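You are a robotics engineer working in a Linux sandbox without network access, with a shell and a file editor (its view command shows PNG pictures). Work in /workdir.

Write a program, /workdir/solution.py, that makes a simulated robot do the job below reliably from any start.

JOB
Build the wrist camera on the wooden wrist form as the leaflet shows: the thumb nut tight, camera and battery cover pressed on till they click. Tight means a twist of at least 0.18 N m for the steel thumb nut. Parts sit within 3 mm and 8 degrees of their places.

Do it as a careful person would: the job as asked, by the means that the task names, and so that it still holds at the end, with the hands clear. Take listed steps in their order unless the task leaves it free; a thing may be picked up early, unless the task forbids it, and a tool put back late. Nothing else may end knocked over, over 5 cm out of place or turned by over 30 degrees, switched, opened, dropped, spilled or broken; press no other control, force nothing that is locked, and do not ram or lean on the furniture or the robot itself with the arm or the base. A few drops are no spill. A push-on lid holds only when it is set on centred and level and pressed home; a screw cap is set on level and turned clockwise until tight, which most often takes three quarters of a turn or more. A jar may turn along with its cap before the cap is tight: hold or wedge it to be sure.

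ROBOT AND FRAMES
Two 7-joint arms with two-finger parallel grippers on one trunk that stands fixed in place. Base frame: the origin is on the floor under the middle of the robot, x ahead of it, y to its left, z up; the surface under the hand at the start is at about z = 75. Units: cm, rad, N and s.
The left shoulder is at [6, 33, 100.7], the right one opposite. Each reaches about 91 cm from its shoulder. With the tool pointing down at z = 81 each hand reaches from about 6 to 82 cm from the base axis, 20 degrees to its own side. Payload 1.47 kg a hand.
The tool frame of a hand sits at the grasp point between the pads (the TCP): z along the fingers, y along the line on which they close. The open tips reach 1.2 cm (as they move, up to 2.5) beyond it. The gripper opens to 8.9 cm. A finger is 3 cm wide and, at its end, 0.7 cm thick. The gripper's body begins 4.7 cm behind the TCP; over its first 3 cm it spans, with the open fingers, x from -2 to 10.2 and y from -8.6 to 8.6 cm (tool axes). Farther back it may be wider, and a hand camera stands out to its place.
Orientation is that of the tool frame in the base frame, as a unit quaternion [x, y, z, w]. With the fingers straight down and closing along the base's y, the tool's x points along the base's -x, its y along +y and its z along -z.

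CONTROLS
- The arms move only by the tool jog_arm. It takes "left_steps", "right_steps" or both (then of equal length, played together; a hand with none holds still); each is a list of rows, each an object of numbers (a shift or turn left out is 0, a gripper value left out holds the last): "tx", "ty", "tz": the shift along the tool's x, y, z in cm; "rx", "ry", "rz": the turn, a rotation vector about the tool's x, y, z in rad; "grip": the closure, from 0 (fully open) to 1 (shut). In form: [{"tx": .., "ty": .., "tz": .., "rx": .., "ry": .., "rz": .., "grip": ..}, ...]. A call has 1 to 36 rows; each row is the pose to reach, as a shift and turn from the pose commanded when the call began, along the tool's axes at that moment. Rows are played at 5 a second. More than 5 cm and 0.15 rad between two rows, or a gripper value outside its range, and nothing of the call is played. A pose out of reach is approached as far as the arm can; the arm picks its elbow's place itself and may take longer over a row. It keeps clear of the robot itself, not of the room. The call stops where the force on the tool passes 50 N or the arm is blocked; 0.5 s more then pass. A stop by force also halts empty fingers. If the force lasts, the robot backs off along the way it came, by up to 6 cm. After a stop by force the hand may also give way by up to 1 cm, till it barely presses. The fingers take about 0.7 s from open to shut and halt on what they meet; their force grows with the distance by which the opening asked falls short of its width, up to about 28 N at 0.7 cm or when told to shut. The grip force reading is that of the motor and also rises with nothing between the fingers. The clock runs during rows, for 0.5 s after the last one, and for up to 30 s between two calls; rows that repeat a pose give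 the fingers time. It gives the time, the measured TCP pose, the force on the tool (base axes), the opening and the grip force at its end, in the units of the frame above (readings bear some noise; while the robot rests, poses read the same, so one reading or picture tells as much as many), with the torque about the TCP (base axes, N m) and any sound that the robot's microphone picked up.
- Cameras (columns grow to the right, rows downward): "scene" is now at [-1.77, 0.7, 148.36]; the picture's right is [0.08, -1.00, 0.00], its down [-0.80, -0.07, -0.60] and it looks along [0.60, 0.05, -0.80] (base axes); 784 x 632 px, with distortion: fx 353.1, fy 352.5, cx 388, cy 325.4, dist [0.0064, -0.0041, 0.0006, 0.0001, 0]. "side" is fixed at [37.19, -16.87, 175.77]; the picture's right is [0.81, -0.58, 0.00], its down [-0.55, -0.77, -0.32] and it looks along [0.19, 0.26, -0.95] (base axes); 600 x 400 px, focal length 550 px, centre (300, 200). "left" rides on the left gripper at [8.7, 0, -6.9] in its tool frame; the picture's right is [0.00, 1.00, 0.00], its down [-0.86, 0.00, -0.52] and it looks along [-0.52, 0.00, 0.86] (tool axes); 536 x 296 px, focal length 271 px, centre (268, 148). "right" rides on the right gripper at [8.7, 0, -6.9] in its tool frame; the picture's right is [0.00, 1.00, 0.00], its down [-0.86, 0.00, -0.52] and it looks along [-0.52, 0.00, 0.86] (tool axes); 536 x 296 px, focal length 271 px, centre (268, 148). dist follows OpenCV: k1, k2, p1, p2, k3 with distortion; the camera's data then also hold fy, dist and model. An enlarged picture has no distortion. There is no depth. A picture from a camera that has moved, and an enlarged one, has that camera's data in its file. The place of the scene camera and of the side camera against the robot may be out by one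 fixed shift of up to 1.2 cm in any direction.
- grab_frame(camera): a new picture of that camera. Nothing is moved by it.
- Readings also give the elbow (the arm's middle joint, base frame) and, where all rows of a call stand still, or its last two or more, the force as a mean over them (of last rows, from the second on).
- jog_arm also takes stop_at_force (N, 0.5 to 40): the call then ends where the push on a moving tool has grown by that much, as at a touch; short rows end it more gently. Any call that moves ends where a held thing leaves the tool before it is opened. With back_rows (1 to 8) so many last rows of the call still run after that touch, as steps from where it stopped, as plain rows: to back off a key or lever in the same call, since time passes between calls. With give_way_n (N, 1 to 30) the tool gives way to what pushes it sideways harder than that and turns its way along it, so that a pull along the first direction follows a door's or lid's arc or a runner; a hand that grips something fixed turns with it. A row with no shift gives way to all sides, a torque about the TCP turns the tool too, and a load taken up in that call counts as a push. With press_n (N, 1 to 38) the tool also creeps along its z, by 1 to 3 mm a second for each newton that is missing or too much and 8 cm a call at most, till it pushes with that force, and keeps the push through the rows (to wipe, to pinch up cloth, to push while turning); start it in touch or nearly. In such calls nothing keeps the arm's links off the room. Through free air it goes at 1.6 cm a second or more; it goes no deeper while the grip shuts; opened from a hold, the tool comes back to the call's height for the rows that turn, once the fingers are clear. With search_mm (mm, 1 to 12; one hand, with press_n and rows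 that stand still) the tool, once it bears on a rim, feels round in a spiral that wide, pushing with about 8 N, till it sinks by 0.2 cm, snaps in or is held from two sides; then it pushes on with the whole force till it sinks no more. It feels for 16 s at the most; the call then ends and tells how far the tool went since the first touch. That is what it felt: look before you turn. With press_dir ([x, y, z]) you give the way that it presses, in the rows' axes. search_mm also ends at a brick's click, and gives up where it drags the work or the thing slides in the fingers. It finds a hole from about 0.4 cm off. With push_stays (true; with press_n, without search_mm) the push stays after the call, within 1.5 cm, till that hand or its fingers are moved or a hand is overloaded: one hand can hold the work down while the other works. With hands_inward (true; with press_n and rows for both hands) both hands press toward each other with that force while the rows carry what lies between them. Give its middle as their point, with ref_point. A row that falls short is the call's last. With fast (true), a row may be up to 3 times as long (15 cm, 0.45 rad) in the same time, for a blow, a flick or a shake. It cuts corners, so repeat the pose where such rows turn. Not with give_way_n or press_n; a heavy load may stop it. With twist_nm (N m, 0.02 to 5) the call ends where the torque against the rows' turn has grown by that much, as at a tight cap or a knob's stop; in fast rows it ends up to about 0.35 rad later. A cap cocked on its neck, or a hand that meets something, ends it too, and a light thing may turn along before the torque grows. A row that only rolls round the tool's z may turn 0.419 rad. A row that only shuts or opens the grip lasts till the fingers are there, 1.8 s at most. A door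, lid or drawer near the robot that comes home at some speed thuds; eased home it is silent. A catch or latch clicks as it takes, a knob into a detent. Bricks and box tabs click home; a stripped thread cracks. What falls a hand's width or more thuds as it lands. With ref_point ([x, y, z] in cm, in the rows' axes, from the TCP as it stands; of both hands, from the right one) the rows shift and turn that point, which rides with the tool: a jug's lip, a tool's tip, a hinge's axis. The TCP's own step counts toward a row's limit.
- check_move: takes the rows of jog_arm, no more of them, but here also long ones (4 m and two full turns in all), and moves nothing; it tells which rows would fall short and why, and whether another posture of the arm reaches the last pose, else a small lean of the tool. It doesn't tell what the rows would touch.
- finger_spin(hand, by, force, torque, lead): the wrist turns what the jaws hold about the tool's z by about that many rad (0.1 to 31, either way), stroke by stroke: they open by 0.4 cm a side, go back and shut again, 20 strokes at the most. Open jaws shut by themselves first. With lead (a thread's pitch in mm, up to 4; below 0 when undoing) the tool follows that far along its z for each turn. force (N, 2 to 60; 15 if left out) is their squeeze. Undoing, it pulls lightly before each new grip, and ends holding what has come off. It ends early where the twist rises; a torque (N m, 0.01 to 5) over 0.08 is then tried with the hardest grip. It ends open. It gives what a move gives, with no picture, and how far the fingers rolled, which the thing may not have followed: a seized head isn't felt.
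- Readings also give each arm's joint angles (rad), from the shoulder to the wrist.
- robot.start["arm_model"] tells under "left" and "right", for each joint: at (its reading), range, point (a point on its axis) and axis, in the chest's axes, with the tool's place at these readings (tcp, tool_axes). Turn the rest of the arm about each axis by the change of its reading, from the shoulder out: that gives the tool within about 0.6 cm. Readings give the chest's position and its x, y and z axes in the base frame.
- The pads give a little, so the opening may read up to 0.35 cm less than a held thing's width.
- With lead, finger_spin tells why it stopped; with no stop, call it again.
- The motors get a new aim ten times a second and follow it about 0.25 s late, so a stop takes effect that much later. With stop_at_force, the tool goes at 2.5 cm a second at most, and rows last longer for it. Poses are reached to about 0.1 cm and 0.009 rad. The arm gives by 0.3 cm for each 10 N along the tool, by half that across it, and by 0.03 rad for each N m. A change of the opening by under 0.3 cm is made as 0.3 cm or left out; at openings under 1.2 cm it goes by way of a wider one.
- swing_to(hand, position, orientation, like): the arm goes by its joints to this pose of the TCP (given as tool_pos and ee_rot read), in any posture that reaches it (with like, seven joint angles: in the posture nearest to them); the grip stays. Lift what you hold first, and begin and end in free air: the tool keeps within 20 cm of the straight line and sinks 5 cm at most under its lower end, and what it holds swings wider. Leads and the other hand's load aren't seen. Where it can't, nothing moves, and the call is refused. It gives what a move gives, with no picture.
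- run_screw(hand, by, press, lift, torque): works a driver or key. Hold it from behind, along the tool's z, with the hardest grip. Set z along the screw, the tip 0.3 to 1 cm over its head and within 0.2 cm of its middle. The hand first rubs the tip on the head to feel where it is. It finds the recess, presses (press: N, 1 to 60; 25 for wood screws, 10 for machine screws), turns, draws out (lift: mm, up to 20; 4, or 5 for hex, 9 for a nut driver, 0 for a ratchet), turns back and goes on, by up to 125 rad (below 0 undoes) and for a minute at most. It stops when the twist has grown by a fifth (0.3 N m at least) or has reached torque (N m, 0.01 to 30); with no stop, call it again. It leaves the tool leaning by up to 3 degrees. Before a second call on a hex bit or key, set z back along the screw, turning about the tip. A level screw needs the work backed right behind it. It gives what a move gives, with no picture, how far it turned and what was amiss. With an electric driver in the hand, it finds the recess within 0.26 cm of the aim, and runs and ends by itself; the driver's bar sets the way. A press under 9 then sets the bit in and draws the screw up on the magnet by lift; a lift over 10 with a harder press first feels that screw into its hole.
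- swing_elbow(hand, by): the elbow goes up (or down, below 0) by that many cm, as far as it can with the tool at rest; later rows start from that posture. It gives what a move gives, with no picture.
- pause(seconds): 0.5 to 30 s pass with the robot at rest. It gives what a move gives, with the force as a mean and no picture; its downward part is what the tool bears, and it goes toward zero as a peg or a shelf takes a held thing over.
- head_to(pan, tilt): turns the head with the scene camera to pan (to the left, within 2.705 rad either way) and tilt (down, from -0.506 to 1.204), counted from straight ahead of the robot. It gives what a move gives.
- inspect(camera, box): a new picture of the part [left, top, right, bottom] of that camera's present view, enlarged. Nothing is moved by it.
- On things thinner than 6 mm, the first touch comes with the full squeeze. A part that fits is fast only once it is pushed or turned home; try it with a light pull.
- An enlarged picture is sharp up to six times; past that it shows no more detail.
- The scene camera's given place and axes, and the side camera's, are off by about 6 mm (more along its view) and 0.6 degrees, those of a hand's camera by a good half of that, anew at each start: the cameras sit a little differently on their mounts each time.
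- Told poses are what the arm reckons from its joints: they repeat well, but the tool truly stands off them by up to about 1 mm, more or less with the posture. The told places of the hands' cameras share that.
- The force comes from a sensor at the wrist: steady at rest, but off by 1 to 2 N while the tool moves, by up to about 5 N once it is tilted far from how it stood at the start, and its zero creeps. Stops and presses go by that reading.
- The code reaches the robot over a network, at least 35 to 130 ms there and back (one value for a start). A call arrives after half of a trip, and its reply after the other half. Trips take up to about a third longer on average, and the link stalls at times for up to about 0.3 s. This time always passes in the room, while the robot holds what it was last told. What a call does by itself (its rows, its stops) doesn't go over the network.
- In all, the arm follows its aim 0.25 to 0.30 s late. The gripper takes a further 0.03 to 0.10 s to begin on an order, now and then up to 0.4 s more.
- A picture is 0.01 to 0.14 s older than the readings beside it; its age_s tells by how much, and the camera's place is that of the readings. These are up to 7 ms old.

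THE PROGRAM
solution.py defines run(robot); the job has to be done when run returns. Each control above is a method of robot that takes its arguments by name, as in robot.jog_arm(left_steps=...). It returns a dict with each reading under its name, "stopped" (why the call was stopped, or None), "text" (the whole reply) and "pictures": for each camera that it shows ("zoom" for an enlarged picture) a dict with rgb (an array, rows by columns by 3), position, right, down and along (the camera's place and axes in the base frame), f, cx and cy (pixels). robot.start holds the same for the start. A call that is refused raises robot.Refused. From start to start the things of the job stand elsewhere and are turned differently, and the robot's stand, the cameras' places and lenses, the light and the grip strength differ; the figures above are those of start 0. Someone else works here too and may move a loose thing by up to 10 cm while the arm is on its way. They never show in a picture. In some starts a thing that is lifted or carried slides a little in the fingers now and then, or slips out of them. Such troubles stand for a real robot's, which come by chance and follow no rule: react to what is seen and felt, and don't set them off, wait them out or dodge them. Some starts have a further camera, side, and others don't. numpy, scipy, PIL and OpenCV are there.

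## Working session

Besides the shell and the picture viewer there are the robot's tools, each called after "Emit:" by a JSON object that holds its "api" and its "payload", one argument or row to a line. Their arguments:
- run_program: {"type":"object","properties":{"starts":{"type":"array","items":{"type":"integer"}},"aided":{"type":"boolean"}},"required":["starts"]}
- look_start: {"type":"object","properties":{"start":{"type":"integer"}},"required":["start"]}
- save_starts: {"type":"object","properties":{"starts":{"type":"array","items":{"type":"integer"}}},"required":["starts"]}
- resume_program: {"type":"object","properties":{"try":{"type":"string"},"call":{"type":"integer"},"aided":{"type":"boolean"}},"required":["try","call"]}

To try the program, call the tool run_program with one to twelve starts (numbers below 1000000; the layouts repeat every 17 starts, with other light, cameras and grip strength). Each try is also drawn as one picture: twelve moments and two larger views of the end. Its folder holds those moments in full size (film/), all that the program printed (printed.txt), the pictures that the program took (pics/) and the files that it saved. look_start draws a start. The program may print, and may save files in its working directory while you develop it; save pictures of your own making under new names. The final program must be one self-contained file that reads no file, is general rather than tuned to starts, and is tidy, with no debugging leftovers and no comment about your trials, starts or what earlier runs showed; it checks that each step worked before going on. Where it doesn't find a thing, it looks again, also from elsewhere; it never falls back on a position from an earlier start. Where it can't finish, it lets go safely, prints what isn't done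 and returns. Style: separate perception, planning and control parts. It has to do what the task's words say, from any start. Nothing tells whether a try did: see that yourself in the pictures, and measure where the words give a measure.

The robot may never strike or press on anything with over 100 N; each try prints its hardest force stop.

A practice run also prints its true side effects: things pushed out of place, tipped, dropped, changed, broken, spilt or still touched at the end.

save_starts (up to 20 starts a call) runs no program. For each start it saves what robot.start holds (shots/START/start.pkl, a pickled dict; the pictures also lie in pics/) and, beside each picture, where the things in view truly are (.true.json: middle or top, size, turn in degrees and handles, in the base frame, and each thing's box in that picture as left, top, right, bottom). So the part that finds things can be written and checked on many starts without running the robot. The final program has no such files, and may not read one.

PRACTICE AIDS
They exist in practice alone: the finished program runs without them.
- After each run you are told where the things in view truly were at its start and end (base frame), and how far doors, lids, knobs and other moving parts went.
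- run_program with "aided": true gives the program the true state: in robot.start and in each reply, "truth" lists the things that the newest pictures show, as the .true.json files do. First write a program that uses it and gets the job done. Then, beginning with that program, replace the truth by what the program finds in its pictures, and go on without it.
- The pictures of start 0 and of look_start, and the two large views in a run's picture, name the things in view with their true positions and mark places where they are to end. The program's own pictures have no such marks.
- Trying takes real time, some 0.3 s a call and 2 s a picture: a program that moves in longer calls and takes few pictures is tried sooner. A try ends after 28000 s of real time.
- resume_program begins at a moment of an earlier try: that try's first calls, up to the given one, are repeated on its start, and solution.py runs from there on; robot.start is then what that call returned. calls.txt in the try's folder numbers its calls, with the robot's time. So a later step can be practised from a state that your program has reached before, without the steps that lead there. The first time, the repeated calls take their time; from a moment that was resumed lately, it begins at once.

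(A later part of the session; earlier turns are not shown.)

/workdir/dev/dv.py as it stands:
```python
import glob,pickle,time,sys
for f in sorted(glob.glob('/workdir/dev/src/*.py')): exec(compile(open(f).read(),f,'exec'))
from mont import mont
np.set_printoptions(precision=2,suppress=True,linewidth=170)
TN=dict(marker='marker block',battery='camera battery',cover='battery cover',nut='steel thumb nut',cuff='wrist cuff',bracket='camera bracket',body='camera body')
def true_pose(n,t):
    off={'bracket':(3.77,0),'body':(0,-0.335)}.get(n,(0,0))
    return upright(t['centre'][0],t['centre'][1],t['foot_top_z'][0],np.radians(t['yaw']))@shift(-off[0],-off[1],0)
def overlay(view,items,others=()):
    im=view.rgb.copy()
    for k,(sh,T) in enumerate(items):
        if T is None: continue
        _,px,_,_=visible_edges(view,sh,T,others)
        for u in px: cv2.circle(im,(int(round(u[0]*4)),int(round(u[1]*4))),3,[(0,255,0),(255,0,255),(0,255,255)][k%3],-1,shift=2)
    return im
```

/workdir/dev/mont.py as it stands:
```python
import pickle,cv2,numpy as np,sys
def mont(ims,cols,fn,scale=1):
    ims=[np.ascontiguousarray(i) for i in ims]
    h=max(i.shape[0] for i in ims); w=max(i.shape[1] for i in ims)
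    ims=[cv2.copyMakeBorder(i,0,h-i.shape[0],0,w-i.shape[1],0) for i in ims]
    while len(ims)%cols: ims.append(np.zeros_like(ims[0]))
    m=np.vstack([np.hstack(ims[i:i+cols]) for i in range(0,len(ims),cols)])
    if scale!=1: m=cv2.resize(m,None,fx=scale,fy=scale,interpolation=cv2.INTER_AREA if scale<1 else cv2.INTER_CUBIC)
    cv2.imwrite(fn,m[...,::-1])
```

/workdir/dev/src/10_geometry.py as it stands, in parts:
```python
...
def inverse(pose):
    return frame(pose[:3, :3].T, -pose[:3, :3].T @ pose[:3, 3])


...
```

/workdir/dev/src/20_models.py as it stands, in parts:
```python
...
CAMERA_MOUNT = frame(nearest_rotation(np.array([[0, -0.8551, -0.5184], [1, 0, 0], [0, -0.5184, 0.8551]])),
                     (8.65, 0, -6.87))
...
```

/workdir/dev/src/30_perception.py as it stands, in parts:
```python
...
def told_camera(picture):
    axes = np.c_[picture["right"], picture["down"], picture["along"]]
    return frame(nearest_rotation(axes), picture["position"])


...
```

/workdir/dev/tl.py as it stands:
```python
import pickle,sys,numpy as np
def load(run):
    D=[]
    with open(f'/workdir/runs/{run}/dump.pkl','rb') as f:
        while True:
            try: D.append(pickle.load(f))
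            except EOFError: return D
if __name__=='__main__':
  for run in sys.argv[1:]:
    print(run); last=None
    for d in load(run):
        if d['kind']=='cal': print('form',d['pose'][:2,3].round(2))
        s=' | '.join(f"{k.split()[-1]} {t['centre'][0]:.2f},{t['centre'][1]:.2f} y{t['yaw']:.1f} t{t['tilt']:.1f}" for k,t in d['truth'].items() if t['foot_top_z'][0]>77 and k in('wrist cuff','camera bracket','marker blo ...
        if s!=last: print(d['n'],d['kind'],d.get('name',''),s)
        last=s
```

```bash
cd /workdir/dev; cat trace.py; cat build.sh sm.sh ed.py lg.py; cat xdrop.py; ls /workdir/runs 2>/dev/null | tail; ls /workdir
```

```text
# ---------------- dev trace ----------------
import time as _time, pickle as _pickle, traceback as _tb
np.set_printoptions(precision=3,suppress=True,linewidth=200)
_LOG=open('log.txt','w'); _T0=_time.time(); _TRUTH={}; _IMS=[]; _STATE={'t':0,'n':0}
def _log(*a):
    _LOG.write(f"[{_STATE['n']:4d} {_STATE['t']:6.1f}] "+' '.join(str(x) for x in a)+'\n'); _LOG.flush()
_TN={'marker block':MARKER,'camera battery':BATTERY,'battery cover':COVER,'steel thumb nut':NUT,'wrist cuff':CUFF,'camera bracket':BRACKET,'camera body':BODY}
def _ps(T): return f"({T[0,3]:.2f},{T[1,3]:.2f},{T[2,3]:.2f} yaw{np.degrees(heading(T)):.1f} tilt{np.degrees(tilt(T)):.1f})"
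def _tr(th):
    t=_TRUTH.get(th)
    return '' if t is None else f" truth c{t['centre']} yaw{t['yaw']} tilt{t['tilt']} z{t['foot_top_z']}"
def _ov(view,items,label,others=()):
    im=view.rgb.copy()
    for k,(sh,T) in enumerate(items):
        _,px,_,_=visible_edges(view,sh,T,others)
        for u in px: cv2.circle(im,(int(round(u[0]*4)),int(round(u[1]*4))),2,[(0,255,0),(255,0,255),(0,255,255)][k%3],-1,shift=2)
    cv2.putText(im,f"{_STATE['n']} {label}",(4,14),0,.45,(255,255,0),1)
    cv2.imwrite(f"ov_{len(_IMS):03d}.jpg",im[...,::-1],[1,90]); _IMS.append(label)
    return len(_IMS)-1
class _Robot:
    def __init__(s,r): s._r=r; s.start=r.start; s.Refused=r.Refused
    def __getattr__(s,name):
        f=getattr(s._r,name)
        def g(**k):
            r=f(**k); _STATE['n']+=1; _STATE['t']=r.get('t',_STATE['t'])
            for t in r.get('truth') or []:
                if t['name'] in _TN: _TRUTH[_TN[t['name']]]=t
            if name not in('grab_frame','inspect'):
                h=k.get('hand') or ('left' if 'left_steps' in k else 'right')
                rows=k.get(h+'_steps'); opts={a:b for a,b in k.items() if not a.endswith('steps') and a not in('hand','like','position','orientation')}
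                extra=[l for l in r['text'].split('\n') if l and not l.startswith(('t:','left_','right_','chest','head ','left joints','right joints'))]
                if opts or extra or r['stopped'] or VERBOSE:
                    _log('  ',name,h,len(rows) if rows else '',opts,'->',r[h+'_tool_pos'],'w',r[h+'_width'],'F',r[h+'_force'],'M',r[h+'_ft_torque'],'q',np.round(r[h+'_joint angles'],2) if VERBOSE else '',extra,'STOP' if r['stopped'] else '')
            return r
        return g
VERBOSE=True
def _wrap(cls,name,after=None,before=None):
    f=getattr(cls,name)
    def g(self,*a,**k):
        if before: before(self,*a,**k)
        try: r=f(self,*a,**k)
        except Setback as e:
            
            if not hasattr(e,'_l'): e._l=1; _log('SETBACK in',name,e)
            raise
        if after: after(self,r,*a,**k)
        return r
    setattr(cls,name,g)
_wrap(Job,'search',lambda s,r,w,*a,**k:[_log('found',t.name,_ps(s.scene.poses[t]) if t in s.scene.poses else None,_tr(t)) for t in w],lambda s,w,*a,**k:_log('search',[t.name for t in w],f'real {_time.time()-_T0:.0f}'))
_wrap(Job,'sight',lambda s,r,arm,w,S:_log('sightings',[(t.name.split()[-1],round(float(a),2),p[:2,3].round().tolist()) for a,t,p in S if a>.45],len(S)))
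_wrap(Job,'grasp',None,lambda s,arm,t:_log('PICK',t.part.name,t.hand,t.part.grips.index(t.grip),'seat' if t.onto_seat else 'relay',_ps(t.target),'lean',_lean(s.scene.poses[t.part]@t.grasp),'>',_lean(t.target@t.grasp),'uv',carry(inverse(t.grasp),t.grip.point)[::2]*(1,-1)+(0,tip_depth(t.grip.width)),f'real {_time.time()-_T0:.0f}'))
_wrap(Job,'locate',lambda s,r,arm,p:_log('locate',p.name,_ps(s.scene.poses[p]),_tr(p)))
_wrap(Job,'insert',lambda s,r,arm,t:_log('insert height',round(s.scene.poses[t.part][2,3]-s.scene.seat(t.part)[2,3],2),_tr(t.part)))
_wrap(Job,'advance'); _wrap(Job,'let_go'); _wrap(Job,'calibrate_camera')
_wrap(Job,'find',lambda s,r,p:_log('FOUND',p.name,_ps(s.scene.poses[p]),'seated' if p in s.scene.fitted else '',carry(s.scene.poses[p],p.shape.middle),_tr(p)),lambda s,p:_log('find',p.name,s.scene.last_places.get(p),f'real {_time.time()-_T0:.0f}'))
_wrap(Job,'set_down',lambda s,r,arm,t:_log('set down',t.part.name,_ps(s.scene.poses[t.part]) if t.part in s.scene.poses else None,_tr(t.part)))
_wrap(Planner,'low_way',lambda s,r,h,a,b,p:_log('low way',len(r),'rows',round(float(np.linalg.norm((r[-1]-a)[:2,3])),1) if r else 0,'of',round(float(np.linalg.norm((b-a)[:2,3])),1)))
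def _lean(T): return f"{np.degrees(np.arctan2(T[2,0],-T[2,2])):.0f}"

_sa=sits_at
def sits_at(part,pose,place,distance):
    q=part.like(place,pose); _log('misfit',part.name.split()[-1],np.round([np.linalg.norm(carry(pose,part.shape.middle)-carry(q,part.shape.middle)),apart(pose,q)[1]],3)); return _sa(part,pose,place,distance)
_pd=pin_down
def pin_down(part,place,views,others):
    r=_pd(part,place,views,others); i=[_ov(v,[(part.shape,r.pose)],f'pin {part.name} {r.support:.2f}',others) for v in views]
    _log(f'pin ov{i}',part.name,'at',place,_ps(r.pose),f'sup {r.support:.2f} seen {r.seen:.2f}',_tr(part))
    _dump('pin',views,name=part.name,place=place,pose=r.pose,others=[(_nm(sh),T) for sh,T in others]); return r
_DUMP=[]
def _vd(v): return dict(rgb=cv2.imencode('.png',v.rgb)[1],f=v.focal,c=v.centre,told=v.told,corr=v.camera.correction,tc=v.camera.table_colour,op=v._op,load=[(_nm(sh),T) for sh,T in v.blockers[1:]])
_vi=View.__init__
def _vinit(s,p,c,o): _vi(s,p,c,o); s._op=o
View.__init__=_vinit
def _nm(shape): return next((t.name for t in (FORM,*PARTS) if t.shape is shape),'?')
def _dump(kind,views,**k):
    with open('dump.pkl','ab') as f: _pickle.dump(dict(kind=kind,n=_STATE['n'],views=[_vd(v) for v in views],truth={t.name:v for t,v in _TRUTH.items()},**k),f)
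_fit=fit_pose
def fit_pose(shape,guess,views,others=(),*a,**k):
    r=_fit(shape,guess,views,others,*a,**k)
    import sys
    who=sys._getframe(1).f_code.co_name
    if who not in('best','recognise','fit_held','fit_assembly','<listcomp>','<genexpr>'):
        th=next((t for t in (FORM,*PARTS) if t.shape is shape),None); nm=th.name if th else '?'
        i=_ov(views[-1],[(shape,r.pose)],f'{who} {nm} {r.support:.2f}',others)
        _log(f'fit[{who}] ov{i}',nm,_ps(r.pose),f'sup {r.support:.2f} seen {r.seen:.2f} moved',untwist(inverse(guess)@r.pose),_tr(th))
        _dump(who,views,name=nm,pose=r.pose,others=[(_nm(sh),T) for sh,T in others])
    return r
_fh=fit_held
def fit_held(shape,guess,view,*a,**k):
    r=_fh(shape,guess,view,*a,**k); th=next(t for t in PARTS if t.shape is shape)
    i=_ov(view,[(shape,r.pose)],f'held {th.name} {r.support:.2f}'); b=inverse(view.tool)
    d=np.r_[carry(b@r.pose,shape.middle)-carry(b@guess,shape.middle),untwist(b@r.pose@inverse(b@guess))[3:]]
    _log(f'held ov{i}',th.name,_ps(r.pose),f'sup {r.support:.2f} slid',d,'SLID' if np.abs(d*[1,1,1,3,3,3]).max()>.12 else '',_tr(th))
    _dump('held',[view],name=th.name,guess=guess,pose=r.pose); return r
_fa=fit_assembly
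def fit_assembly(poses,views,others):
    r=_fa(poses,views,others); allp=[(t.shape,f.pose) for t,f in r.items()]
    i=[_ov(v,allp,'assembly',allp+list(others)) for v in views]; F=inverse(r[FORM].pose)
    _log(f'assembly ov{i}',_ps(r[FORM].pose),f'{r[FORM].support:.2f}',' | '.join(f"{t.name.split()[-1]} {(F@f.pose)[:2,3]} {np.degrees(heading(F@f.pose)):.1f} s{f.support:.2f}/{f.seen:.1f}" for t,f in r.items() if t is not FORM))
    _dump('assembly',views,poses={t.name:f.pose for t,f in r.items()},guess={t.name:p for t,p in poses.items()},others=[(_nm(sh),T) for sh,T in others]); return r
_cal=calibrate
def calibrate(camera,shape,pose,views):
    r=_cal(camera,shape,pose,views)
    _dump('cal',views,pose=r.pose)
    _log('calibrate',_ps(r.pose),f'sup {r.support:.2f}',untwist(camera.correction)); return r
_run=run
def run(robot):
    try: _run(_Robot(robot))
    except Exception: _log(_tb.format_exc()); print('CRASH',_tb.format_exc()[-200:])
    _log('end',f'real {_time.time()-_T0:.0f}',' | '.join(t.name.split()[-1]+_tr(t) for t in PARTS))
#!/bin/bash
# build.sh [dev]
cd /workdir/dev
python3 - "$@" <<'P'
import glob,sys
s='\n\n'.join(open(f).read().rstrip('\n')+'\n' for f in sorted(glob.glob('src/*.py')))
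for extra in sys.argv[1:]: s+=open(extra+'.py').read()
open('/workdir/solution.py','w').write(s)
compile(s,'solution.py','exec')
P
#!/bin/bash
# sm.sh RUN... : compact summary
for r in "$@"; do echo "== $r"; grep -h "SETBACK\|SLID\|end real\|Traceback\|FOUND\|relay\|${X:-zzz}" ../runs/$r/log.txt | sed -E 's/ truth c.*yaw[-0-9.]+ (tilt[0-9.]+).*/ T:\1/; s/^\[ *([0-9]+) +[0-9.]+\]/\1/; s/held ov[0-9]+ //; s/\([^)]*\) sup/sup/; s/SETBACK in \w+/!!/; s/ real [0-9]+$//; s/(camera|wrist|thumb|battery) (b|c|n)/\2/g' | cut -c1-130 | paste -sd';' ; done
def sub(f,a,b):
    f='/workdir/dev/src/'+f; s=open(f).read(); assert s.count(a)==1,(f,a,s.count(a)); open(f,'w').write(s.replace(a,b))
def cut(f,a,b,new):
    f='/workdir/dev/src/'+f; s=open(f).read(); i=s.index(a); j=s.index(b,i) if b else len(s); open(f,'w').write(s[:i]+new+s[j:])
G,M,P,L,C,J='10_geometry.py','20_models.py','30_perception.py','40_planning.py','50_control.py','60_job.py'
import sys,re
# lg.py run first last [all]
a,b=int(sys.argv[2]),int(sys.argv[3]); al=len(sys.argv)>4
for l in open(f'/workdir/runs/{sys.argv[1]}/log.txt'):
    m=re.match(r'\[\s*(\d+)',l)
    if m and not a<=int(m.group(1))<=b or 'fit[best]' in l: continue
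    l=re.sub(r'"\w+ joints allow[^"]*"(: \[[^\]]*\])?,? ?','',l.rstrip()); l=re.sub(r"'\w+_mean force': \[[^\]]*\],? ?",'',l)
    l=l.replace(' [] ',' ').replace('{} ','')
    l=re.sub(r'; the commanded pose[^\'"]*','',l)
    if not al:
        if re.search(r'(jog_arm|swing_to) \w+ \d* ->',l) and 'STOP' not in l: continue
        l=re.sub(r' q \[[^\]]*\]','',l)
    print(l[:int(__import__('os').environ.get('W',330))])

# ---- experiment: drop parts on purpose and picture them ----
def _shoot(job,part,place,tag):
    arm=min(job.arms.values(),key=lambda a:np.linalg.norm((place-a.kinematics.shoulder)[:2]))
    k=arm.kinematics; wide=[]; zooms=[]
    for roll,height,slant in ((0.8,25,0.3),(2.0,21,0.45),(3.3,24,0.25),(4.6,21,0.45),(5.4,25,0.3)):
        yaw=k.bearing(place)+k.side*roll
        pose=k.drawn_in(downward(*place[:2],TABLE+height,yaw)@shift(x=(height+4)*slant-CAMERA_MOUNT[0,3]))
        if not(k.reaches(pose) and job.scene.clearance(carry(pose,hand_points(OPENING)))>2): continue
        (job.travel if wide else job.send)(arm,pose,OPENING)
        wide.append(arm.look())
        zooms.append(arm.zoom(np.array([_TRUTH[part]['centre']]),part.shape.radius+1.5))
    _log('SAMPLE',tag,part.name,len(wide),_tr(part))
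    _dump('drop',wide+zooms,name=part.name,tag=tag,place=place,poses={t.name:p for t,p in job.scene.poses.items()},fitted=[t.name for t in job.scene.fitted],feet=job.scene.table.leaflet_feet)
def _experiment(robot):
    rng=np.random.default_rng(int(abs(robot.start['left_tool_pos'][0]*1e4+robot.start['right_tool_pos'][1]*1e2))+SEED)
    job=Job(robot); s=job
    s.persist(3,s.park,*s.arms.values())
    for step,arm in product((s.learn_table,s.calibrate_camera),s.arms.values()): s.persist(3,step,arm)
    s.persist(3,s.search,PARTS,STATIONS,4)
    stage=0 if MODE=='A' else int(rng.integers(0,7))
    for part in PARTS[:stage]: s.persist(5,s.build,part)
    rest=list(PARTS[stage:])
    if MODE=='A': rng.shuffle(rest)
    for count,part in enumerate(rest):
        try:
            for a in s.arms.values(): s.let_go(a)
            if part not in s.scene.poses: s.find(part)
            opts=s.planner.pickups(part,s.scene.poses[part],s.planner.LEANS)
            if not opts: continue
            _,hand,grip,grasp=opts[0]; arm=s.arms[hand]; k=arm.kinematics
            s.grasp(arm,Transfer(part,hand,grip,grasp,np.eye(4),False)); s.lift(arm)
            if MODE=='B' and count<3:
                seat=s.scene.poses[FORM]@({CUFF:CUFF.seat,BRACKET:CUFF.seat@BRACKET.seat,MARKER:CUFF.seat@MARKER.seat,NUT:CUFF.seat@NUT.seat}.get(part) if part in PARTS[:4] else CUFF.seat@BRACKET.seat@BODY.seat@(np.eye(4) if part is BODY else part.seat))
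                a=rng.uniform(0,6.28); r=rng.uniform(0.5,5)
                cands=[shift(r*np.cos(a),r*np.sin(a),part.entry+1.3+h)@seat@upright(0,0,0,y)@inverse(arm.load_pose) for h in(0,2,4,6) for y in(0,np.pi)]
                tool=next((p for p in cands if k.reaches(p) and s.scene.clearance(carry(p,arm.outline()))>0.6),None)
                if tool is None: raise Setback('no pose')
                s.travel(arm,tool)
            else:
                free=list(s.planner.free_places(part,np.array([45,12*k.side])))[:8]
                x,y=free[rng.integers(len(free))] if free else (38,10*k.side)
                s.travel(arm,downward(x,y,TABLE+22,k.bearing((x,y))+k.side*2.5))
                for _ in range(20):
                    tool=downward(x,y,TABLE+rng.uniform(13,16),k.bearing((x,y))+np.pi+rng.uniform(-.5,.5))@twist([0,0,0,0,rng.uniform(.7,1.1),0])@upright(0,0,0,rng.choice([0,1.5,-1.5,2.4,-2.4]))
                    if k.reaches(tool) and carry(tool,arm.outline())[:,2].min()>TABLE+4 and s.scene.clearance(carry(tool,arm.outline()))>3: break
                else: raise Setback('no pose')
                arm.swing(shift(z=8)@tool if k.reaches(shift(z=8)@tool) else tool); arm.move(tool,3)
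            place=arm.pose[:3,3].copy(); arm.load=None; arm.transfer=None
            arm.open_to(min(OPENING,grip.width+2.5)); robot.pause(seconds=1.5)
            arm.move(k.drawn_in(shift(z=10)@arm.pose),3)
            arm.swing(s.planner.aloft(hand,downward(*arm.pose[:3,3],k.bearing(place)+k.side*2)))
            _shoot(s,part,place,MODE+str(stage))
            c=_TRUTH[part]['centre']; s.scene.table.bare[s.scene.table.within(c,5)]=0
        except Setback as e: _log('exp setback',e)
    job.finish()
def run(robot):
    try: _experiment(_Robot(robot))
    except Exception: _log(_tb.format_exc()); print('CRASH',_tb.format_exc()[-200:])
022_start17
022_start18
022_start19
022_start20
022_start21
022_start22
023_start3
023_start6
023_start8
023_start9
dev
pics
runs
shots
solution.py
start0
```

```bash
cd /workdir/dev; ./sm.sh 023_start3 023_start6 023_start8 023_start9; grep -n "not able to follow" -B6 ../runs/023_start*/log.txt | cut -c1-260 | head -40
```

```text
== 023_start3
103 PICK bracket left 1 relay (57.26,13.12,75.00 yaw150.0 tilt0.0) lean -0 > -0 uv [0.   0.55];143 !! the bracket slipped out of the fingers;170 FOUND bracket (56.72,21.23,75.00 yaw-143.3 tilt0.0)  [53.701 18.973 75.85 ]  T:tilt0;200 bracket sup 0.75 slid [ 0.004 -0.001  0.509  0.001  0.005  0.004] SLID  T:tilt1;228 !! the marker block slipped out of the fingers;254 FOUND marker block (64.94,21.15,75.00 yaw-68.3 tilt0.0)  [64.937 21.146 76.6  ]  T:tilt0;304 !! the nut is no longer where it was;327 FOUND nut (55.27,-4.01,75.00 yaw57.3 tilt0.0)  [55.27  -4.005 75.75 ]  T:tilt0;340 !! the nut is no longer where it was;364 FOUND nut (55.27,-4.00,75.00 yaw-74.8 tilt0.0)  [55.274 -4.003 75.75 ]  T:tilt0;376 !! the nut is no longer where it was;399 FOUND nut (55.28,-4.00,75.00 yaw-75.0 tilt0.0)  [55.275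 -4.    75.75 ]  T:tilt0;399 PICK nut right 0 relay (51.00,-3.00,75.00 yaw-0.0 tilt0.0) lean 10 > 10 uv [-0.    0.35];551 !! no hand can take the body where it lies;616 FOUND body (76.22,-11.83,75.00 yaw-108.5 tilt0.0)  [ 75.907 -11.721  76.75 ]  T:tilt0;616 !! no hand can take the body where it lies;635 FOUND body (76.26,-11.81,75.00 yaw-108.6 tilt0.0)  [ 75.942 -11.704  76.75 ]  T:tilt0;635 PICK body right 0 relay (60.00,-23.66,75.00 yaw0.0 tilt0.0) lean 10 > 10 uv [0.  0.6];676 !! the body slipped out of the fingers;702 FOUND body (51.55,-24.63,75.00 yaw-130.0 tilt0.0)  [ 51.292 -24.419  76.75 ]  T:tilt0;724 !! the body slipped out of the fingers;750 FOUND body (45.62,-19.89,75.00 yaw-94.9 tilt0.0)  [ 45.29  -19.861  76.75 ]  T:tilt0;771 !! the body slipped out of the fingers;797 FOUND body (39.16,-20.37,75.00 yaw-111.9 tilt0.0)  [ 38.849 -20.244  76.75 ]  T:tilt0;827 !! the right arm was not able to follow;907 !! the right arm was not able to follow;924 end real 865 cuff T:tilt0
== 023_start6
156 !! the bracket slipped out of the fingers;182 FOUND bracket (40.55,9.18,75.00 yaw-89.9 tilt0.0)  [40.559  5.406 75.85 ]  T:tilt0;204 bracket sup 0.77 slid [ 0.003 -0.005  0.47   0.003  0.002 -0.002] SLID  T:tilt0;236 !! the marker block slipped out of the fingers;261 FOUND marker block (48.97,15.15,75.00 yaw-9.3 tilt0.0)  [48.968 15.15  76.6  ]  T:tilt0;280 !! the marker block slipped out of the fingers;305 FOUND marker block (54.47,6.87,75.00 yaw-81.8 tilt0.0)  [54.469  6.866 76.6  ]  T:tilt0;495 !! the body slipped out of the fingers;520 FOUND body (42.47,-11.70,75.00 yaw83.2 tilt0.0)  [ 42.807 -11.744  76.75 ]  T:tilt0;574 !! the battery slipped out of the fingers;599 FOUND battery (50.53,-29.48,75.00 yaw-65.7 tilt0.0)  [ 50.534 -29.484  76.35 ]  T:tilt0;632 PICK cover right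 1 relay (54.00,-24.00,75.00 yaw30.0 tilt0.0) lean -10 > -10 uv [0.  0.5];681 !! the right arm was not able to follow;698 end real 581 cuff T:tilt0
== 023_start8
329 PICK body right 0 relay (48.00,0.33,75.00 yaw-0.0 tilt0.0) lean 10 > 10 uv [0.  0.6];369 !! the body slipped out of the fingers;396 FOUND body (47.68,0.31,75.00 yaw-24.9 tilt0.0)  [47.542  0.006 76.75 ]  T:tilt0;426 !! the left arm was not able to follow;507 !! the right arm was not able to follow;525 end real 413 cuff T:tilt0
== 023_start9
118 !! the cuff slipped out of the fingers;253 !! the robot refused a move (it found no way there; nothing moved);386 !! the robot refused a move (it found no way there; nothing moved);509 !! the robot refused a move (it found no way there; nothing moved);630 !! the robot refused a move (it found no way there; nothing moved);763 !! the robot refused a move (it found no way there; nothing moved);894 !! the robot refused a move (it found no way there; nothing moved);916 FOUND cuff (40.31,5.61,75.00 yaw83.9 tilt0.0)  [40.309  5.614 79.35 ]  T:tilt0;968 !! the bracket slipped out of the fingers;1032 FOUND bracket (58.45,18.59,75.00 yaw34.6 tilt0.0)  [61.549 20.729 75.85 ]  T:tilt0;1102 PICK nut right 0 relay (63.00,-15.00,75.00 yaw0.0 tilt0.0) lean -10 > -10 uv [0.   0.35];1272 !! the body has moved;1293 body sup 0.70 slid [ 0.001  0.003  0.28   0.     0.001 -0.001] SLID  T:tilt2;1302 !! the right arm was not able to follow;1383 !! the right arm was not able to follow;1401 end real 1889 cuff T:tilt0
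../runs/023_start3/log.txt-752-[ 823 1425.7]    jog_arm right 19 {'stop_at_force': 5} -> [63.43, -10.15, 85.97] w 4.01 F [0.8, 0.8, 0.1] M [-0.12, 0.08, 0.02] q [ 0.38  0.6  -0.    1.52  0.01  1.02  0.38] ["stopped in row 19 (right hand): the force on the tool
../runs/023_start3/log.txt-753-[ 824 1425.7] held ov143 camera body (63.44,-10.09,81.79 yaw-91.0 tilt0.1) sup 0.85 slid [-0.     0.001  0.002 -0.     0.     0.   ]   truth c[63.0, -10.1, 83.6] yaw-91.0 tilt0 z[81.8, 85.3]
../runs/023_start3/log.txt-754-[ 824 1425.7] insert height 0.19  truth c[63.0, -10.1, 83.6] yaw-91.0 tilt0 z[81.8, 85.3]
../runs/023_start3/log.txt-755-[ 825 1428.9]    jog_arm right 12 {'press_n': 25, 'press_dir': [0.0035229244447978854, 0.008576499963792844, 0.9999570154020258]} -> [63.56, -10.19, 85.82] w 4.01 F [-7.9, -3.2, 23.4] M [-0.35, 0.46, 0.13] q [ 0.38  0.61 -0.    1
../runs/023_start3/log.txt-756-[ 826 1430.7]    jog_arm right 1 {} -> [63.55, -10.19, 85.83] w 5.2 F [0.8, 1.3, -0.3] M [-0.18, 0.1, 0.02] q [ 0.38  0.6  -0.    1.52  0.01  1.01  0.38] [] 
../runs/023_start3/log.txt-757-[ 827 1432.1]    jog_arm right 4 {} -> [63.42, -10.17, 86.83] w 5.2 F [0.9, 1.0, -0.3] M [-0.13, 0.12, 0.02] q [0.38 0.59 0.   1.5  0.01 1.04 0.38] [] 
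../runs/023_start3/log.txt:758:[ 827 1432.1] SETBACK in advance the right arm was not able to follow
--
../runs/023_start3/log.txt-838-[ 903 1531.7]    jog_arm right 19 {'stop_at_force': 5} -> [63.39, -10.21, 87.97] w 4.01 F [0.8, 1.4, 0.6] M [-0.19, 0.14, 0.01] q [ 0.72  0.62 -0.45  1.49  0.28  1.09  0.24] ["stopped in row 19 (right hand): the force on the tool
../runs/023_start3/log.txt-839-[ 904 1531.7] held ov168 battery cover (63.46,-10.16,85.04 yaw-91.8 tilt0.4) sup 0.93 slid [-0.    -0.     0.002  0.     0.001 -0.   ]   truth c[63.3, -10.2, 85.8] yaw88.0 tilt0 z[85.0, 86.6]
../runs/023_start3/log.txt-840-[ 904 1531.7] insert height 0.25  truth c[63.3, -10.2, 85.8] yaw88.0 tilt0 z[85.0, 86.6]
../runs/023_start3/log.txt-841-[ 905 1534.9]    jog_arm right 12 {'press_n': 25, 'press_dir': [-0.003275925656126202, -0.007482384563386434, 0.9999666405597446]} -> [63.48, -10.18, 87.84] w 4.01 F [-8.8, -1.1, 24.2] M [-0.32, 0.46, 0.19] q [ 0.71  0.62 -0.44  
../runs/023_start3/log.txt-842-[ 906 1536.9]    jog_arm right 1 {} -> [63.47, -10.18, 87.85] w 5.2 F [1.1, 1.3, 0.1] M [-0.18, 0.16, 0.02] q [ 0.71  0.62 -0.44  1.5   0.28  1.08  0.24] [] 
../runs/023_start3/log.txt-843-[ 907 1538.1]    jog_arm right 3 {} -> [63.37, -10.23, 88.2] w 5.2 F [1.1, 1.6, -0.3] M [-0.22, 0.15, 0.01] q [ 0.71  0.62 -0.44  1.49  0.28  1.1   0.25] [] 
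../runs/023_start3/log.txt:844:[ 907 1538.1] SETBACK in advance the right arm was not able to follow
--
../runs/023_start6/log.txt-603-[ 677 1004.0]    jog_arm right 18 {'stop_at_force': 5} -> [58.78, -10.19, 87.87] w 4.0 F [0.3, 0.6, 0.4] M [-0.13, 0.04, 0.01] q [ 0.24  0.44  0.19  1.72 -0.09  0.99  0.44] ["stopped in row 18 (right hand): the force on the tool 
../runs/023_start6/log.txt-604-[ 678 1004.0] held ov123 battery cover (58.83,-10.27,84.98 yaw-87.8 tilt0.2) sup 0.93 slid [-0.     0.    -0.002 -0.     0.001 -0.001]   truth c[58.8, -10.2, 85.8] yaw92.0 tilt0 z[85.0, 86.6]
../runs/023_start6/log.txt-605-[ 678 1004.0] insert height 0.18  truth c[58.8, -10.2, 85.8] yaw92.0 tilt0 z[85.0, 86.6]
../runs/023_start6/log.txt-606-[ 679 1007.2]    jog_arm right 12 {'press_n': 25, 'press_dir': [0.0002478890123747811, 0.001213166528974956, 0.9999992333887114]} -> [58.92, -10.2, 87.7] w 4.0 F [-9.2, -5.7, 25.2] M [-0.28, 0.26, 0.24] q [ 0.24  0.45  0.19  1.72
../runs/023_start6/log.txt-607-[ 680 1008.7]    jog_arm right 1 {} -> [58.93, -10.23, 87.58] w 5.19 F [0.6, 0.3, -0.1] M [-0.09, 0.09, 0.01] q [ 0.24  0.45  0.19  1.72 -0.1   0.98  0.43] [] 
../runs/023_start6/log.txt-608-[ 681 1009.9]    jog_arm right 3 {} -> [58.82, -10.27, 88.05] w 5.19 F [0.6, 0.3, -0.1] M [-0.09, 0.07, 0.0] q [ 0.24  0.44  0.19  1.72 -0.09  1.    0.43] [] 
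../runs/023_start6/log.txt:609:[ 681 1009.9] SETBACK in advance the right arm was not able to follow
--
../runs/023_start8/log.txt-379-[ 422  626.8]    jog_arm left 19 {'stop_at_force': 5} -> [63.66, 4.71, 85.89] w 4.0 F [0.8, -0.1, 0.7] M [0.02, 0.12, 0.0] q [ 0.36  0.7   0.14  1.36 -0.1   1.09  0.53] ["stopped in row 19 (left hand): the force on the tool chang
../runs/023_start8/log.txt-380-[ 423  626.8] held ov64 camera body (63.76,4.79,81.80 yaw-88.4 tilt0.3) sup 0.82 slid [-0.    -0.     0.001 -0.     0.001  0.   ]   truth c[63.4, 4.7, 83.6] yaw-89.0 tilt0 z[81.8, 85.4]
../runs/023_start8/log.txt-381-[ 423  626.8] insert height 0.21  truth c[63.4, 4.7, 83.6] yaw-89.0 tilt0 z[81.8, 85.4]
../runs/023_start8/log.txt-382-[ 424  630.0]    jog_arm left 12 {'press_n': 25, 'press_dir': [0.0028582634369228453, 0.0015733266864710836, 0.999994677472467]} -> [63.71, 4.71, 85.74] w 4.0 F [-8.9, 4.8, 24.6] M [0.2, 0.44, 0.1] q [ 0.36  0.7   0.14  1.36 -0.1
../runs/023_start8/log.txt-383-[ 425  631.9]    jog_arm left 1 {} -> [63.69, 4.73, 85.76] w 5.2 F [0.7, -0.1, 0.1] M [0.03, 0.12, 0.01] q [ 0.36  0.7   0.14  1.37 -0.1   1.08  0.53] [] 
../runs/023_start8/log.txt-384-[ 426  633.4]    jog_arm left 4 {} -> [63.57, 4.78, 86.78] w 5.2 F [1.0, -0.2, -0.1] M [0.05, 0.16, 0.01] q [ 0.36  0.69  0.14  1.35 -0.09  1.11  0.52] [] 
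../runs/023_start8/log.txt:385:[ 426  633.4] SETBACK in advance the left arm was not able to follow
--
../runs/023_start8/log.txt-466-[ 503  750.5]    jog_arm right 19 {'stop_at_force': 5} -> [63.76, 4.75, 87.84] w 4.0 F [0.8, -0.4, 2.1] M [0.04, 0.16, 0.04] q [ 0.39  0.92  0.38  0.96 -0.31  1.29 -2.45] ["stopped in row 19 (right hand): the force on the tool ch
../runs/023_start8/log.txt-467-[ 504  750.5] held ov89 battery cover (63.70,4.78,85.04 yaw91.6 tilt0.3) sup 0.93 slid [-0.     0.     0.001  0.     0.001 -0.001]   truth c[63.8, 4.8, 85.8] yaw91.0 tilt1 z[85.0, 86.7]
../runs/023_start8/log.txt-468-[ 504  750.5] insert height 0.23  truth c[63.8, 4.8, 85.8] yaw91.0 tilt1 z[85.0, 86.7]
../runs/023_start8/log.txt-469-[ 505  753.7]    jog_arm right 12 {'press_n': 25, 'press_dir': [0.008930001499779424, -0.005008886708167613, 0.99994758168974]} -> [63.8, 4.73, 87.67] w 4.0 F [-9.4, -7.6, 24.4] M [-0.23, 0.45, 0.13] q [ 0.39  0.92  0.38  0.98 -0
../runs/023_start8/log.txt-470-[ 506  755.6]    jog_arm right 1 {} -> [63.79, 4.73, 87.68] w 5.2 F [1.0, -0.2, 1.5] M [0.05, 0.14, 0.04] q [ 0.39  0.92  0.38  0.98 -0.31  1.28 -2.45] [] 
../runs/023_start8/log.txt-471-[ 507  757.1]    jog_arm right 4 {} -> [63.81, 4.73, 87.93] w 5.2 F [0.9, -0.3, 1.2] M [0.06, 0.11, 0.03] q [ 0.39  0.93  0.38  0.95 -0.31  1.3  -2.46] [] 
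../runs/023_start8/log.txt:472:[ 507  757.1] SETBACK in advance the right arm was not able to follow
--
```

```bash
cd /workdir/dev; sed -n '755,760p' ../runs/023_start3/log.txt | cut -c1-700; grep -n "825\|826\|827\|828" ../runs/023_start3/calls.txt | cut -c1-600 | head; grep -n "press_n" -A3 ../runs/023_start6/log.txt | cut -c1-220 | head -12
```

```text
[ 825 1428.9]    jog_arm right 12 {'press_n': 25, 'press_dir': [0.0035229244447978854, 0.008576499963792844, 0.9999570154020258]} -> [63.56, -10.19, 85.82] w 4.01 F [-7.9, -3.2, 23.4] M [-0.35, 0.46, 0.13] q [ 0.38  0.61 -0.    1.52  0.01  1.01  0.38] ['heard: snap'] 
[ 826 1430.7]    jog_arm right 1 {} -> [63.55, -10.19, 85.83] w 5.2 F [0.8, 1.3, -0.3] M [-0.18, 0.1, 0.02] q [ 0.38  0.6  -0.    1.52  0.01  1.01  0.38] [] 
[ 827 1432.1]    jog_arm right 4 {} -> [63.42, -10.17, 86.83] w 5.2 F [0.9, 1.0, -0.3] M [-0.13, 0.12, 0.02] q [0.38 0.59 0.   1.5  0.01 1.04 0.38] [] 
[ 827 1432.1] SETBACK in advance the right arm was not able to follow
[ 827 1432.1] PICK camera body right 0 seat (63.44,-10.09,81.79 yaw-91.0 tilt0.1) lean 0 > 0 uv [-0.   0.6] real 808
[ 828 1434.6]    jog_arm right 4 {} -> [57.98, -12.37, 102.04] w 5.2 F [0.9, 1.0, -0.2] M [-0.13, 0.12, 0.02] q [0.38 0.28 0.   1.53 0.   1.33 0.39] [] 
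516:516 826.7 s jog_arm
517:517 827.7 s jog_arm
518:518 828.5 s jog_arm
825:825 1428.9 s jog_arm
826:826 1430.7 s jog_arm
827:827 1432.1 s jog_arm
828:828 1434.6 s jog_arm
477:[ 548  816.4]    jog_arm right 12 {'press_n': 25, 'press_dir': [-2.567455557613155e-05, 0.007708389197715639, 0.9999702895970427]} -> [58.94, -10.23, 85.72] w 4.0 F [-11.2, -5.0, 25.2] M [-0.28, 0.21, 0.03] q [ 0.58 
478-[ 549  818.3]    jog_arm right 1 {} -> [58.92, -10.23, 85.73] w 5.19 F [-0.1, 0.3, -0.4] M [-0.08, -0.02, 0.0] q [ 0.58  0.47 -0.2   1.75  0.12  0.93  0.28] [] 
479-[ 550  819.7]    jog_arm right 4 {} -> [58.87, -10.24, 87.03] w 5.19 F [0.4, 0.6, -0.3] M [-0.11, 0.04, -0.01] q [ 0.58  0.45 -0.2   1.73  0.12  0.97  0.28] [] 
480-[ 551  820.9]    jog_arm right 2 {} -> [58.54, -6.24, 91.59] w 8.89 F [0.1, 0.7, -0.2] M [-0.14, 0.01, 0.01] q [ 0.62  0.45 -0.19  1.59  0.09  1.11  0.37] [] 
--
606:[ 679 1007.2]    jog_arm right 12 {'press_n': 25, 'press_dir': [0.0002478890123747811, 0.001213166528974956, 0.9999992333887114]} -> [58.92, -10.2, 87.7] w 4.0 F [-9.2, -5.7, 25.2] M [-0.28, 0.26, 0.24] q [ 0.24  0.4
607-[ 680 1008.7]    jog_arm right 1 {} -> [58.93, -10.23, 87.58] w 5.19 F [0.6, 0.3, -0.1] M [-0.09, 0.09, 0.01] q [ 0.24  0.45  0.19  1.72 -0.1   0.98  0.43] [] 
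608-[ 681 1009.9]    jog_arm right 3 {} -> [58.82, -10.27, 88.05] w 5.19 F [0.6, 0.3, -0.1] M [-0.09, 0.07, 0.0] q [ 0.24  0.44  0.19  1.72 -0.09  1.    0.43] [] 
609-[ 681 1009.9] SETBACK in advance the right arm was not able to follow
```

```bash
cd /workdir/dev; W=220 python3 lg.py 023_start3 290 306 all; ls ../runs/023_start3/pics | sed -n '1,12p'; ls ../runs/023_start3/pics | wc -l; cat ../runs/023_start3/pics/$(ls ../runs/023_start3/pics | grep json | sed -n 100p) | head -c 600; cat dd.py
```

```text
[ 290  467.0]    jog_arm left 4 -> [54.31, 4.92, 101.87] w 8.84 F [0.3, 0.5, -0.3] M [-0.08, 0.04, 0.0] q [ 0.45  0.28  0.09  1.54 -0.03  1.32  2.12] []
[ 291  473.2]    swing_to left  -> [30.05, 37.99, 105.0] w 8.84 F [0.4, 0.4, -0.1] M [-0.06, 0.06, 0.0] q [-0.2  -0.82 -0.    2.47 -0.    1.49 -2.04] []
[ 292  475.4]    swing_to right  -> [55.78, -7.24, 102.01] w 8.87 F [0.1, 0.7, -0.6] M [-0.09, 0.0, -0.01] q [ 0.45  0.29  0.03  1.52 -0.01  1.34 -1.62] []
[ 293  476.8]    jog_arm right 3 -> [59.24, -5.67, 91.21] w 8.87 F [0.1, 0.5, -0.8] M [-0.05, 0.02, 0.0] q [ 0.44  0.48  0.04  1.56 -0.02  1.1  -1.61] []
[ 295  477.9]    jog_arm right 2 -> [63.57, -2.96, 91.43] w 8.87 F [0.3, 0.7, -0.3] M [-0.1, 0.03, -0.02] q [ 0.45  0.67  0.04  1.24 -0.03  1.22 -1.59] []
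[ 297  479.1]    jog_arm right 2 -> [67.8, -0.48, 91.29] w 8.87 F [0.1, 0.5, -0.6] M [-0.05, 0.02, 0.0] q [ 0.46  0.98  0.05  0.71 -0.04  1.45 -1.61] []
[ 298  479.1] assembly ov[55, 56, 57] (63.49,-3.03,74.96 yaw-0.1 tilt0.0) 0.81 cuff [0.031 0.033] 90.1 s0.87/0.7 | bracket [-0.037  0.12 ] -90.1 s0.78/0.6 | block [ 0.001 -0.007] 90.0 s0.93/1.4
[ 298  479.1] PICK thumb nut right 0 seat (63.60,-3.03,84.76 yaw-59.8 tilt0.0) lean -0 > -0 uv [0.  0.7] real 273
[ 299  481.3]    jog_arm right 4 -> [55.47, -6.86, 102.12] w 8.87 F [0.0, 0.4, 0.1] M [-0.04, 0.0, -0.01] q [ 0.43  0.28  0.07  1.54 -0.03  1.32 -1.6 ] []
[ 300  483.2]    swing_to right  -> [54.16, -4.41, 102.03] w 8.87 F [-0.1, 0.5, -0.4] M [-0.05, -0.01, -0.01] q [ 0.49  0.28  0.05  1.53 -0.01  1.33 -2.6 ] []
[ 301  484.9]    jog_arm right 5 -> [55.04, -3.95, 83.8] w 4.01 F [0.2, 0.8, -0.3] M [-0.09, 0.03, 0.0] q [ 0.51  0.48  0.03  1.78 -0.02  0.89 -2.6 ] []
[ 302  484.9] locate thumb nut (55.26,-4.02,75.00 yaw0.2 tilt0.0)  truth c[55.3, -4.0, 75.7] yaw-117.0 tilt0 z[75.0, 76.5]
[ 303  486.1]    jog_arm right 2 -> [55.19, -3.92, 79.92] w 4.01 F [0.3, 0.7, 0.1] M [-0.08, 0.04, -0.01] q [ 0.5   0.54  0.03  1.81 -0.03  0.78 -2.59] []
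[ 304  486.1] SETBACK in locate the thumb nut is no longer where it was
[ 304  486.1] find thumb nut [55.259 -4.021 75.75 ] real 275
[ 305  488.0]    jog_arm right 6 -> [54.09, -4.6, 102.03] w 4.01 F [0.2, 0.9, -1.2] M [-0.1, 0.02, -0.01] q [ 0.47  0.27  0.08  1.54 -0.02  1.32 -2.59] []
[ 306  489.0]    swing_to right  -> [53.74, -3.78, 102.0] w 4.01 F [0.3, 1.0, -0.2] M [-0.12, 0.04, -0.01] q [ 0.56  0.28 -0.01  1.53  0.01  1.33 -2.43] []
000_left.json
000_left.png
000_right.json
000_right.png
000_scene.json
000_scene.png
000_side.json
000_side.png
007_left.json
007_left.png
011_right.json
011_right.png
628
{"position": [59.32, 25.59, 106.93], "right": [0.8803, 0.4745, -0.0008], "down": [0.4055, -0.7516, 0.5203], "along": [0.2462, -0.4583, -0.854], "f": 271.2, "cx": 268.0, "cy": 148.0, "age_s": 0.037}from dv import *
from tl import load
BY={t.name:t for t in (FORM,*PARTS)}
def mkview(d):
    cam=Camera(); cam.correction=d['corr']; cam.table_colour=d['tc']; cam.calibrated=True
    T=d['told']; v=View(dict(rgb=cv2.imdecode(d['rgb'],1),f=d['f'],cx=d['c'][0]+.5,cy=d['c'][1]+.5,right=T[:3,0],down=T[:3,1],along=T[:3,2],position=T[:3,3]),cam,d['op'])
    v.blockers+=[(BY[n].shape,P) for n,P in d['load']]; return v
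```

```bash
cd /workdir/dev; cat > fp.py <<'E'
# fp.py RUN x y z : pictures whose told tool is near this place -> pics/m1.png
import sys,json,glob,cv2,numpy as np
from dv import *
run=sys.argv[1]; p=np.array(list(map(float,sys.argv[2:5]))); out=[]
for f in sorted(glob.glob(f'/workdir/runs/{run}/pics/*.json')):
    d=json.load(open(f))
    if 'along' not in d or 'scene' in f or 'side' in f: continue
    T=told_camera(d)@inverse(CAMERA_MOUNT)
    if np.linalg.norm(T[:3,3]-p)<0.4: out.append(f[:-5]+'.png'); print(f,T[:3,3])
ims=[cv2.resize(cv2.imread(f),(536,296)) for f in out[:4]]
cv2.imwrite('/workdir/pics/m1.png',np.hstack(ims[:2]))
E
python3 fp.py 023_start3 55.19 -3.92 79.92; cat dv.py
```

```text
/workdir/runs/023_start3/pics/344_zoom.json [55.26 -3.95 79.73]
/workdir/runs/023_start3/pics/451_zoom.json [55.01 -3.89 79.99]
/workdir/runs/023_start3/pics/457_zoom.json [55.03 -3.84 80.09]
import glob,pickle,time,sys
for f in sorted(glob.glob('/workdir/dev/src/*.py')): exec(compile(open(f).read(),f,'exec'))
from mont import mont
np.set_printoptions(precision=2,suppress=True,linewidth=170)
TN=dict(marker='marker block',battery='camera battery',cover='battery cover',nut='steel thumb nut',cuff='wrist cuff',bracket='camera bracket',body='camera body')
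def true_pose(n,t):
    off={'bracket':(3.77,0),'body':(0,-0.335)}.get(n,(0,0))
    return upright(t['centre'][0],t['centre'][1],t['foot_top_z'][0],np.radians(t['yaw']))@shift(-off[0],-off[1],0)
def overlay(view,items,others=()):
    im=view.rgb.copy()
    for k,(sh,T) in enumerate(items):
        if T is None: continue
        _,px,_,_=visible_edges(view,sh,T,others)
        for u in px: cv2.circle(im,(int(round(u[0]*4)),int(round(u[1]*4))),3,[(0,255,0),(255,0,255),(0,255,255)][k%3],-1,shift=2)
    return im
```

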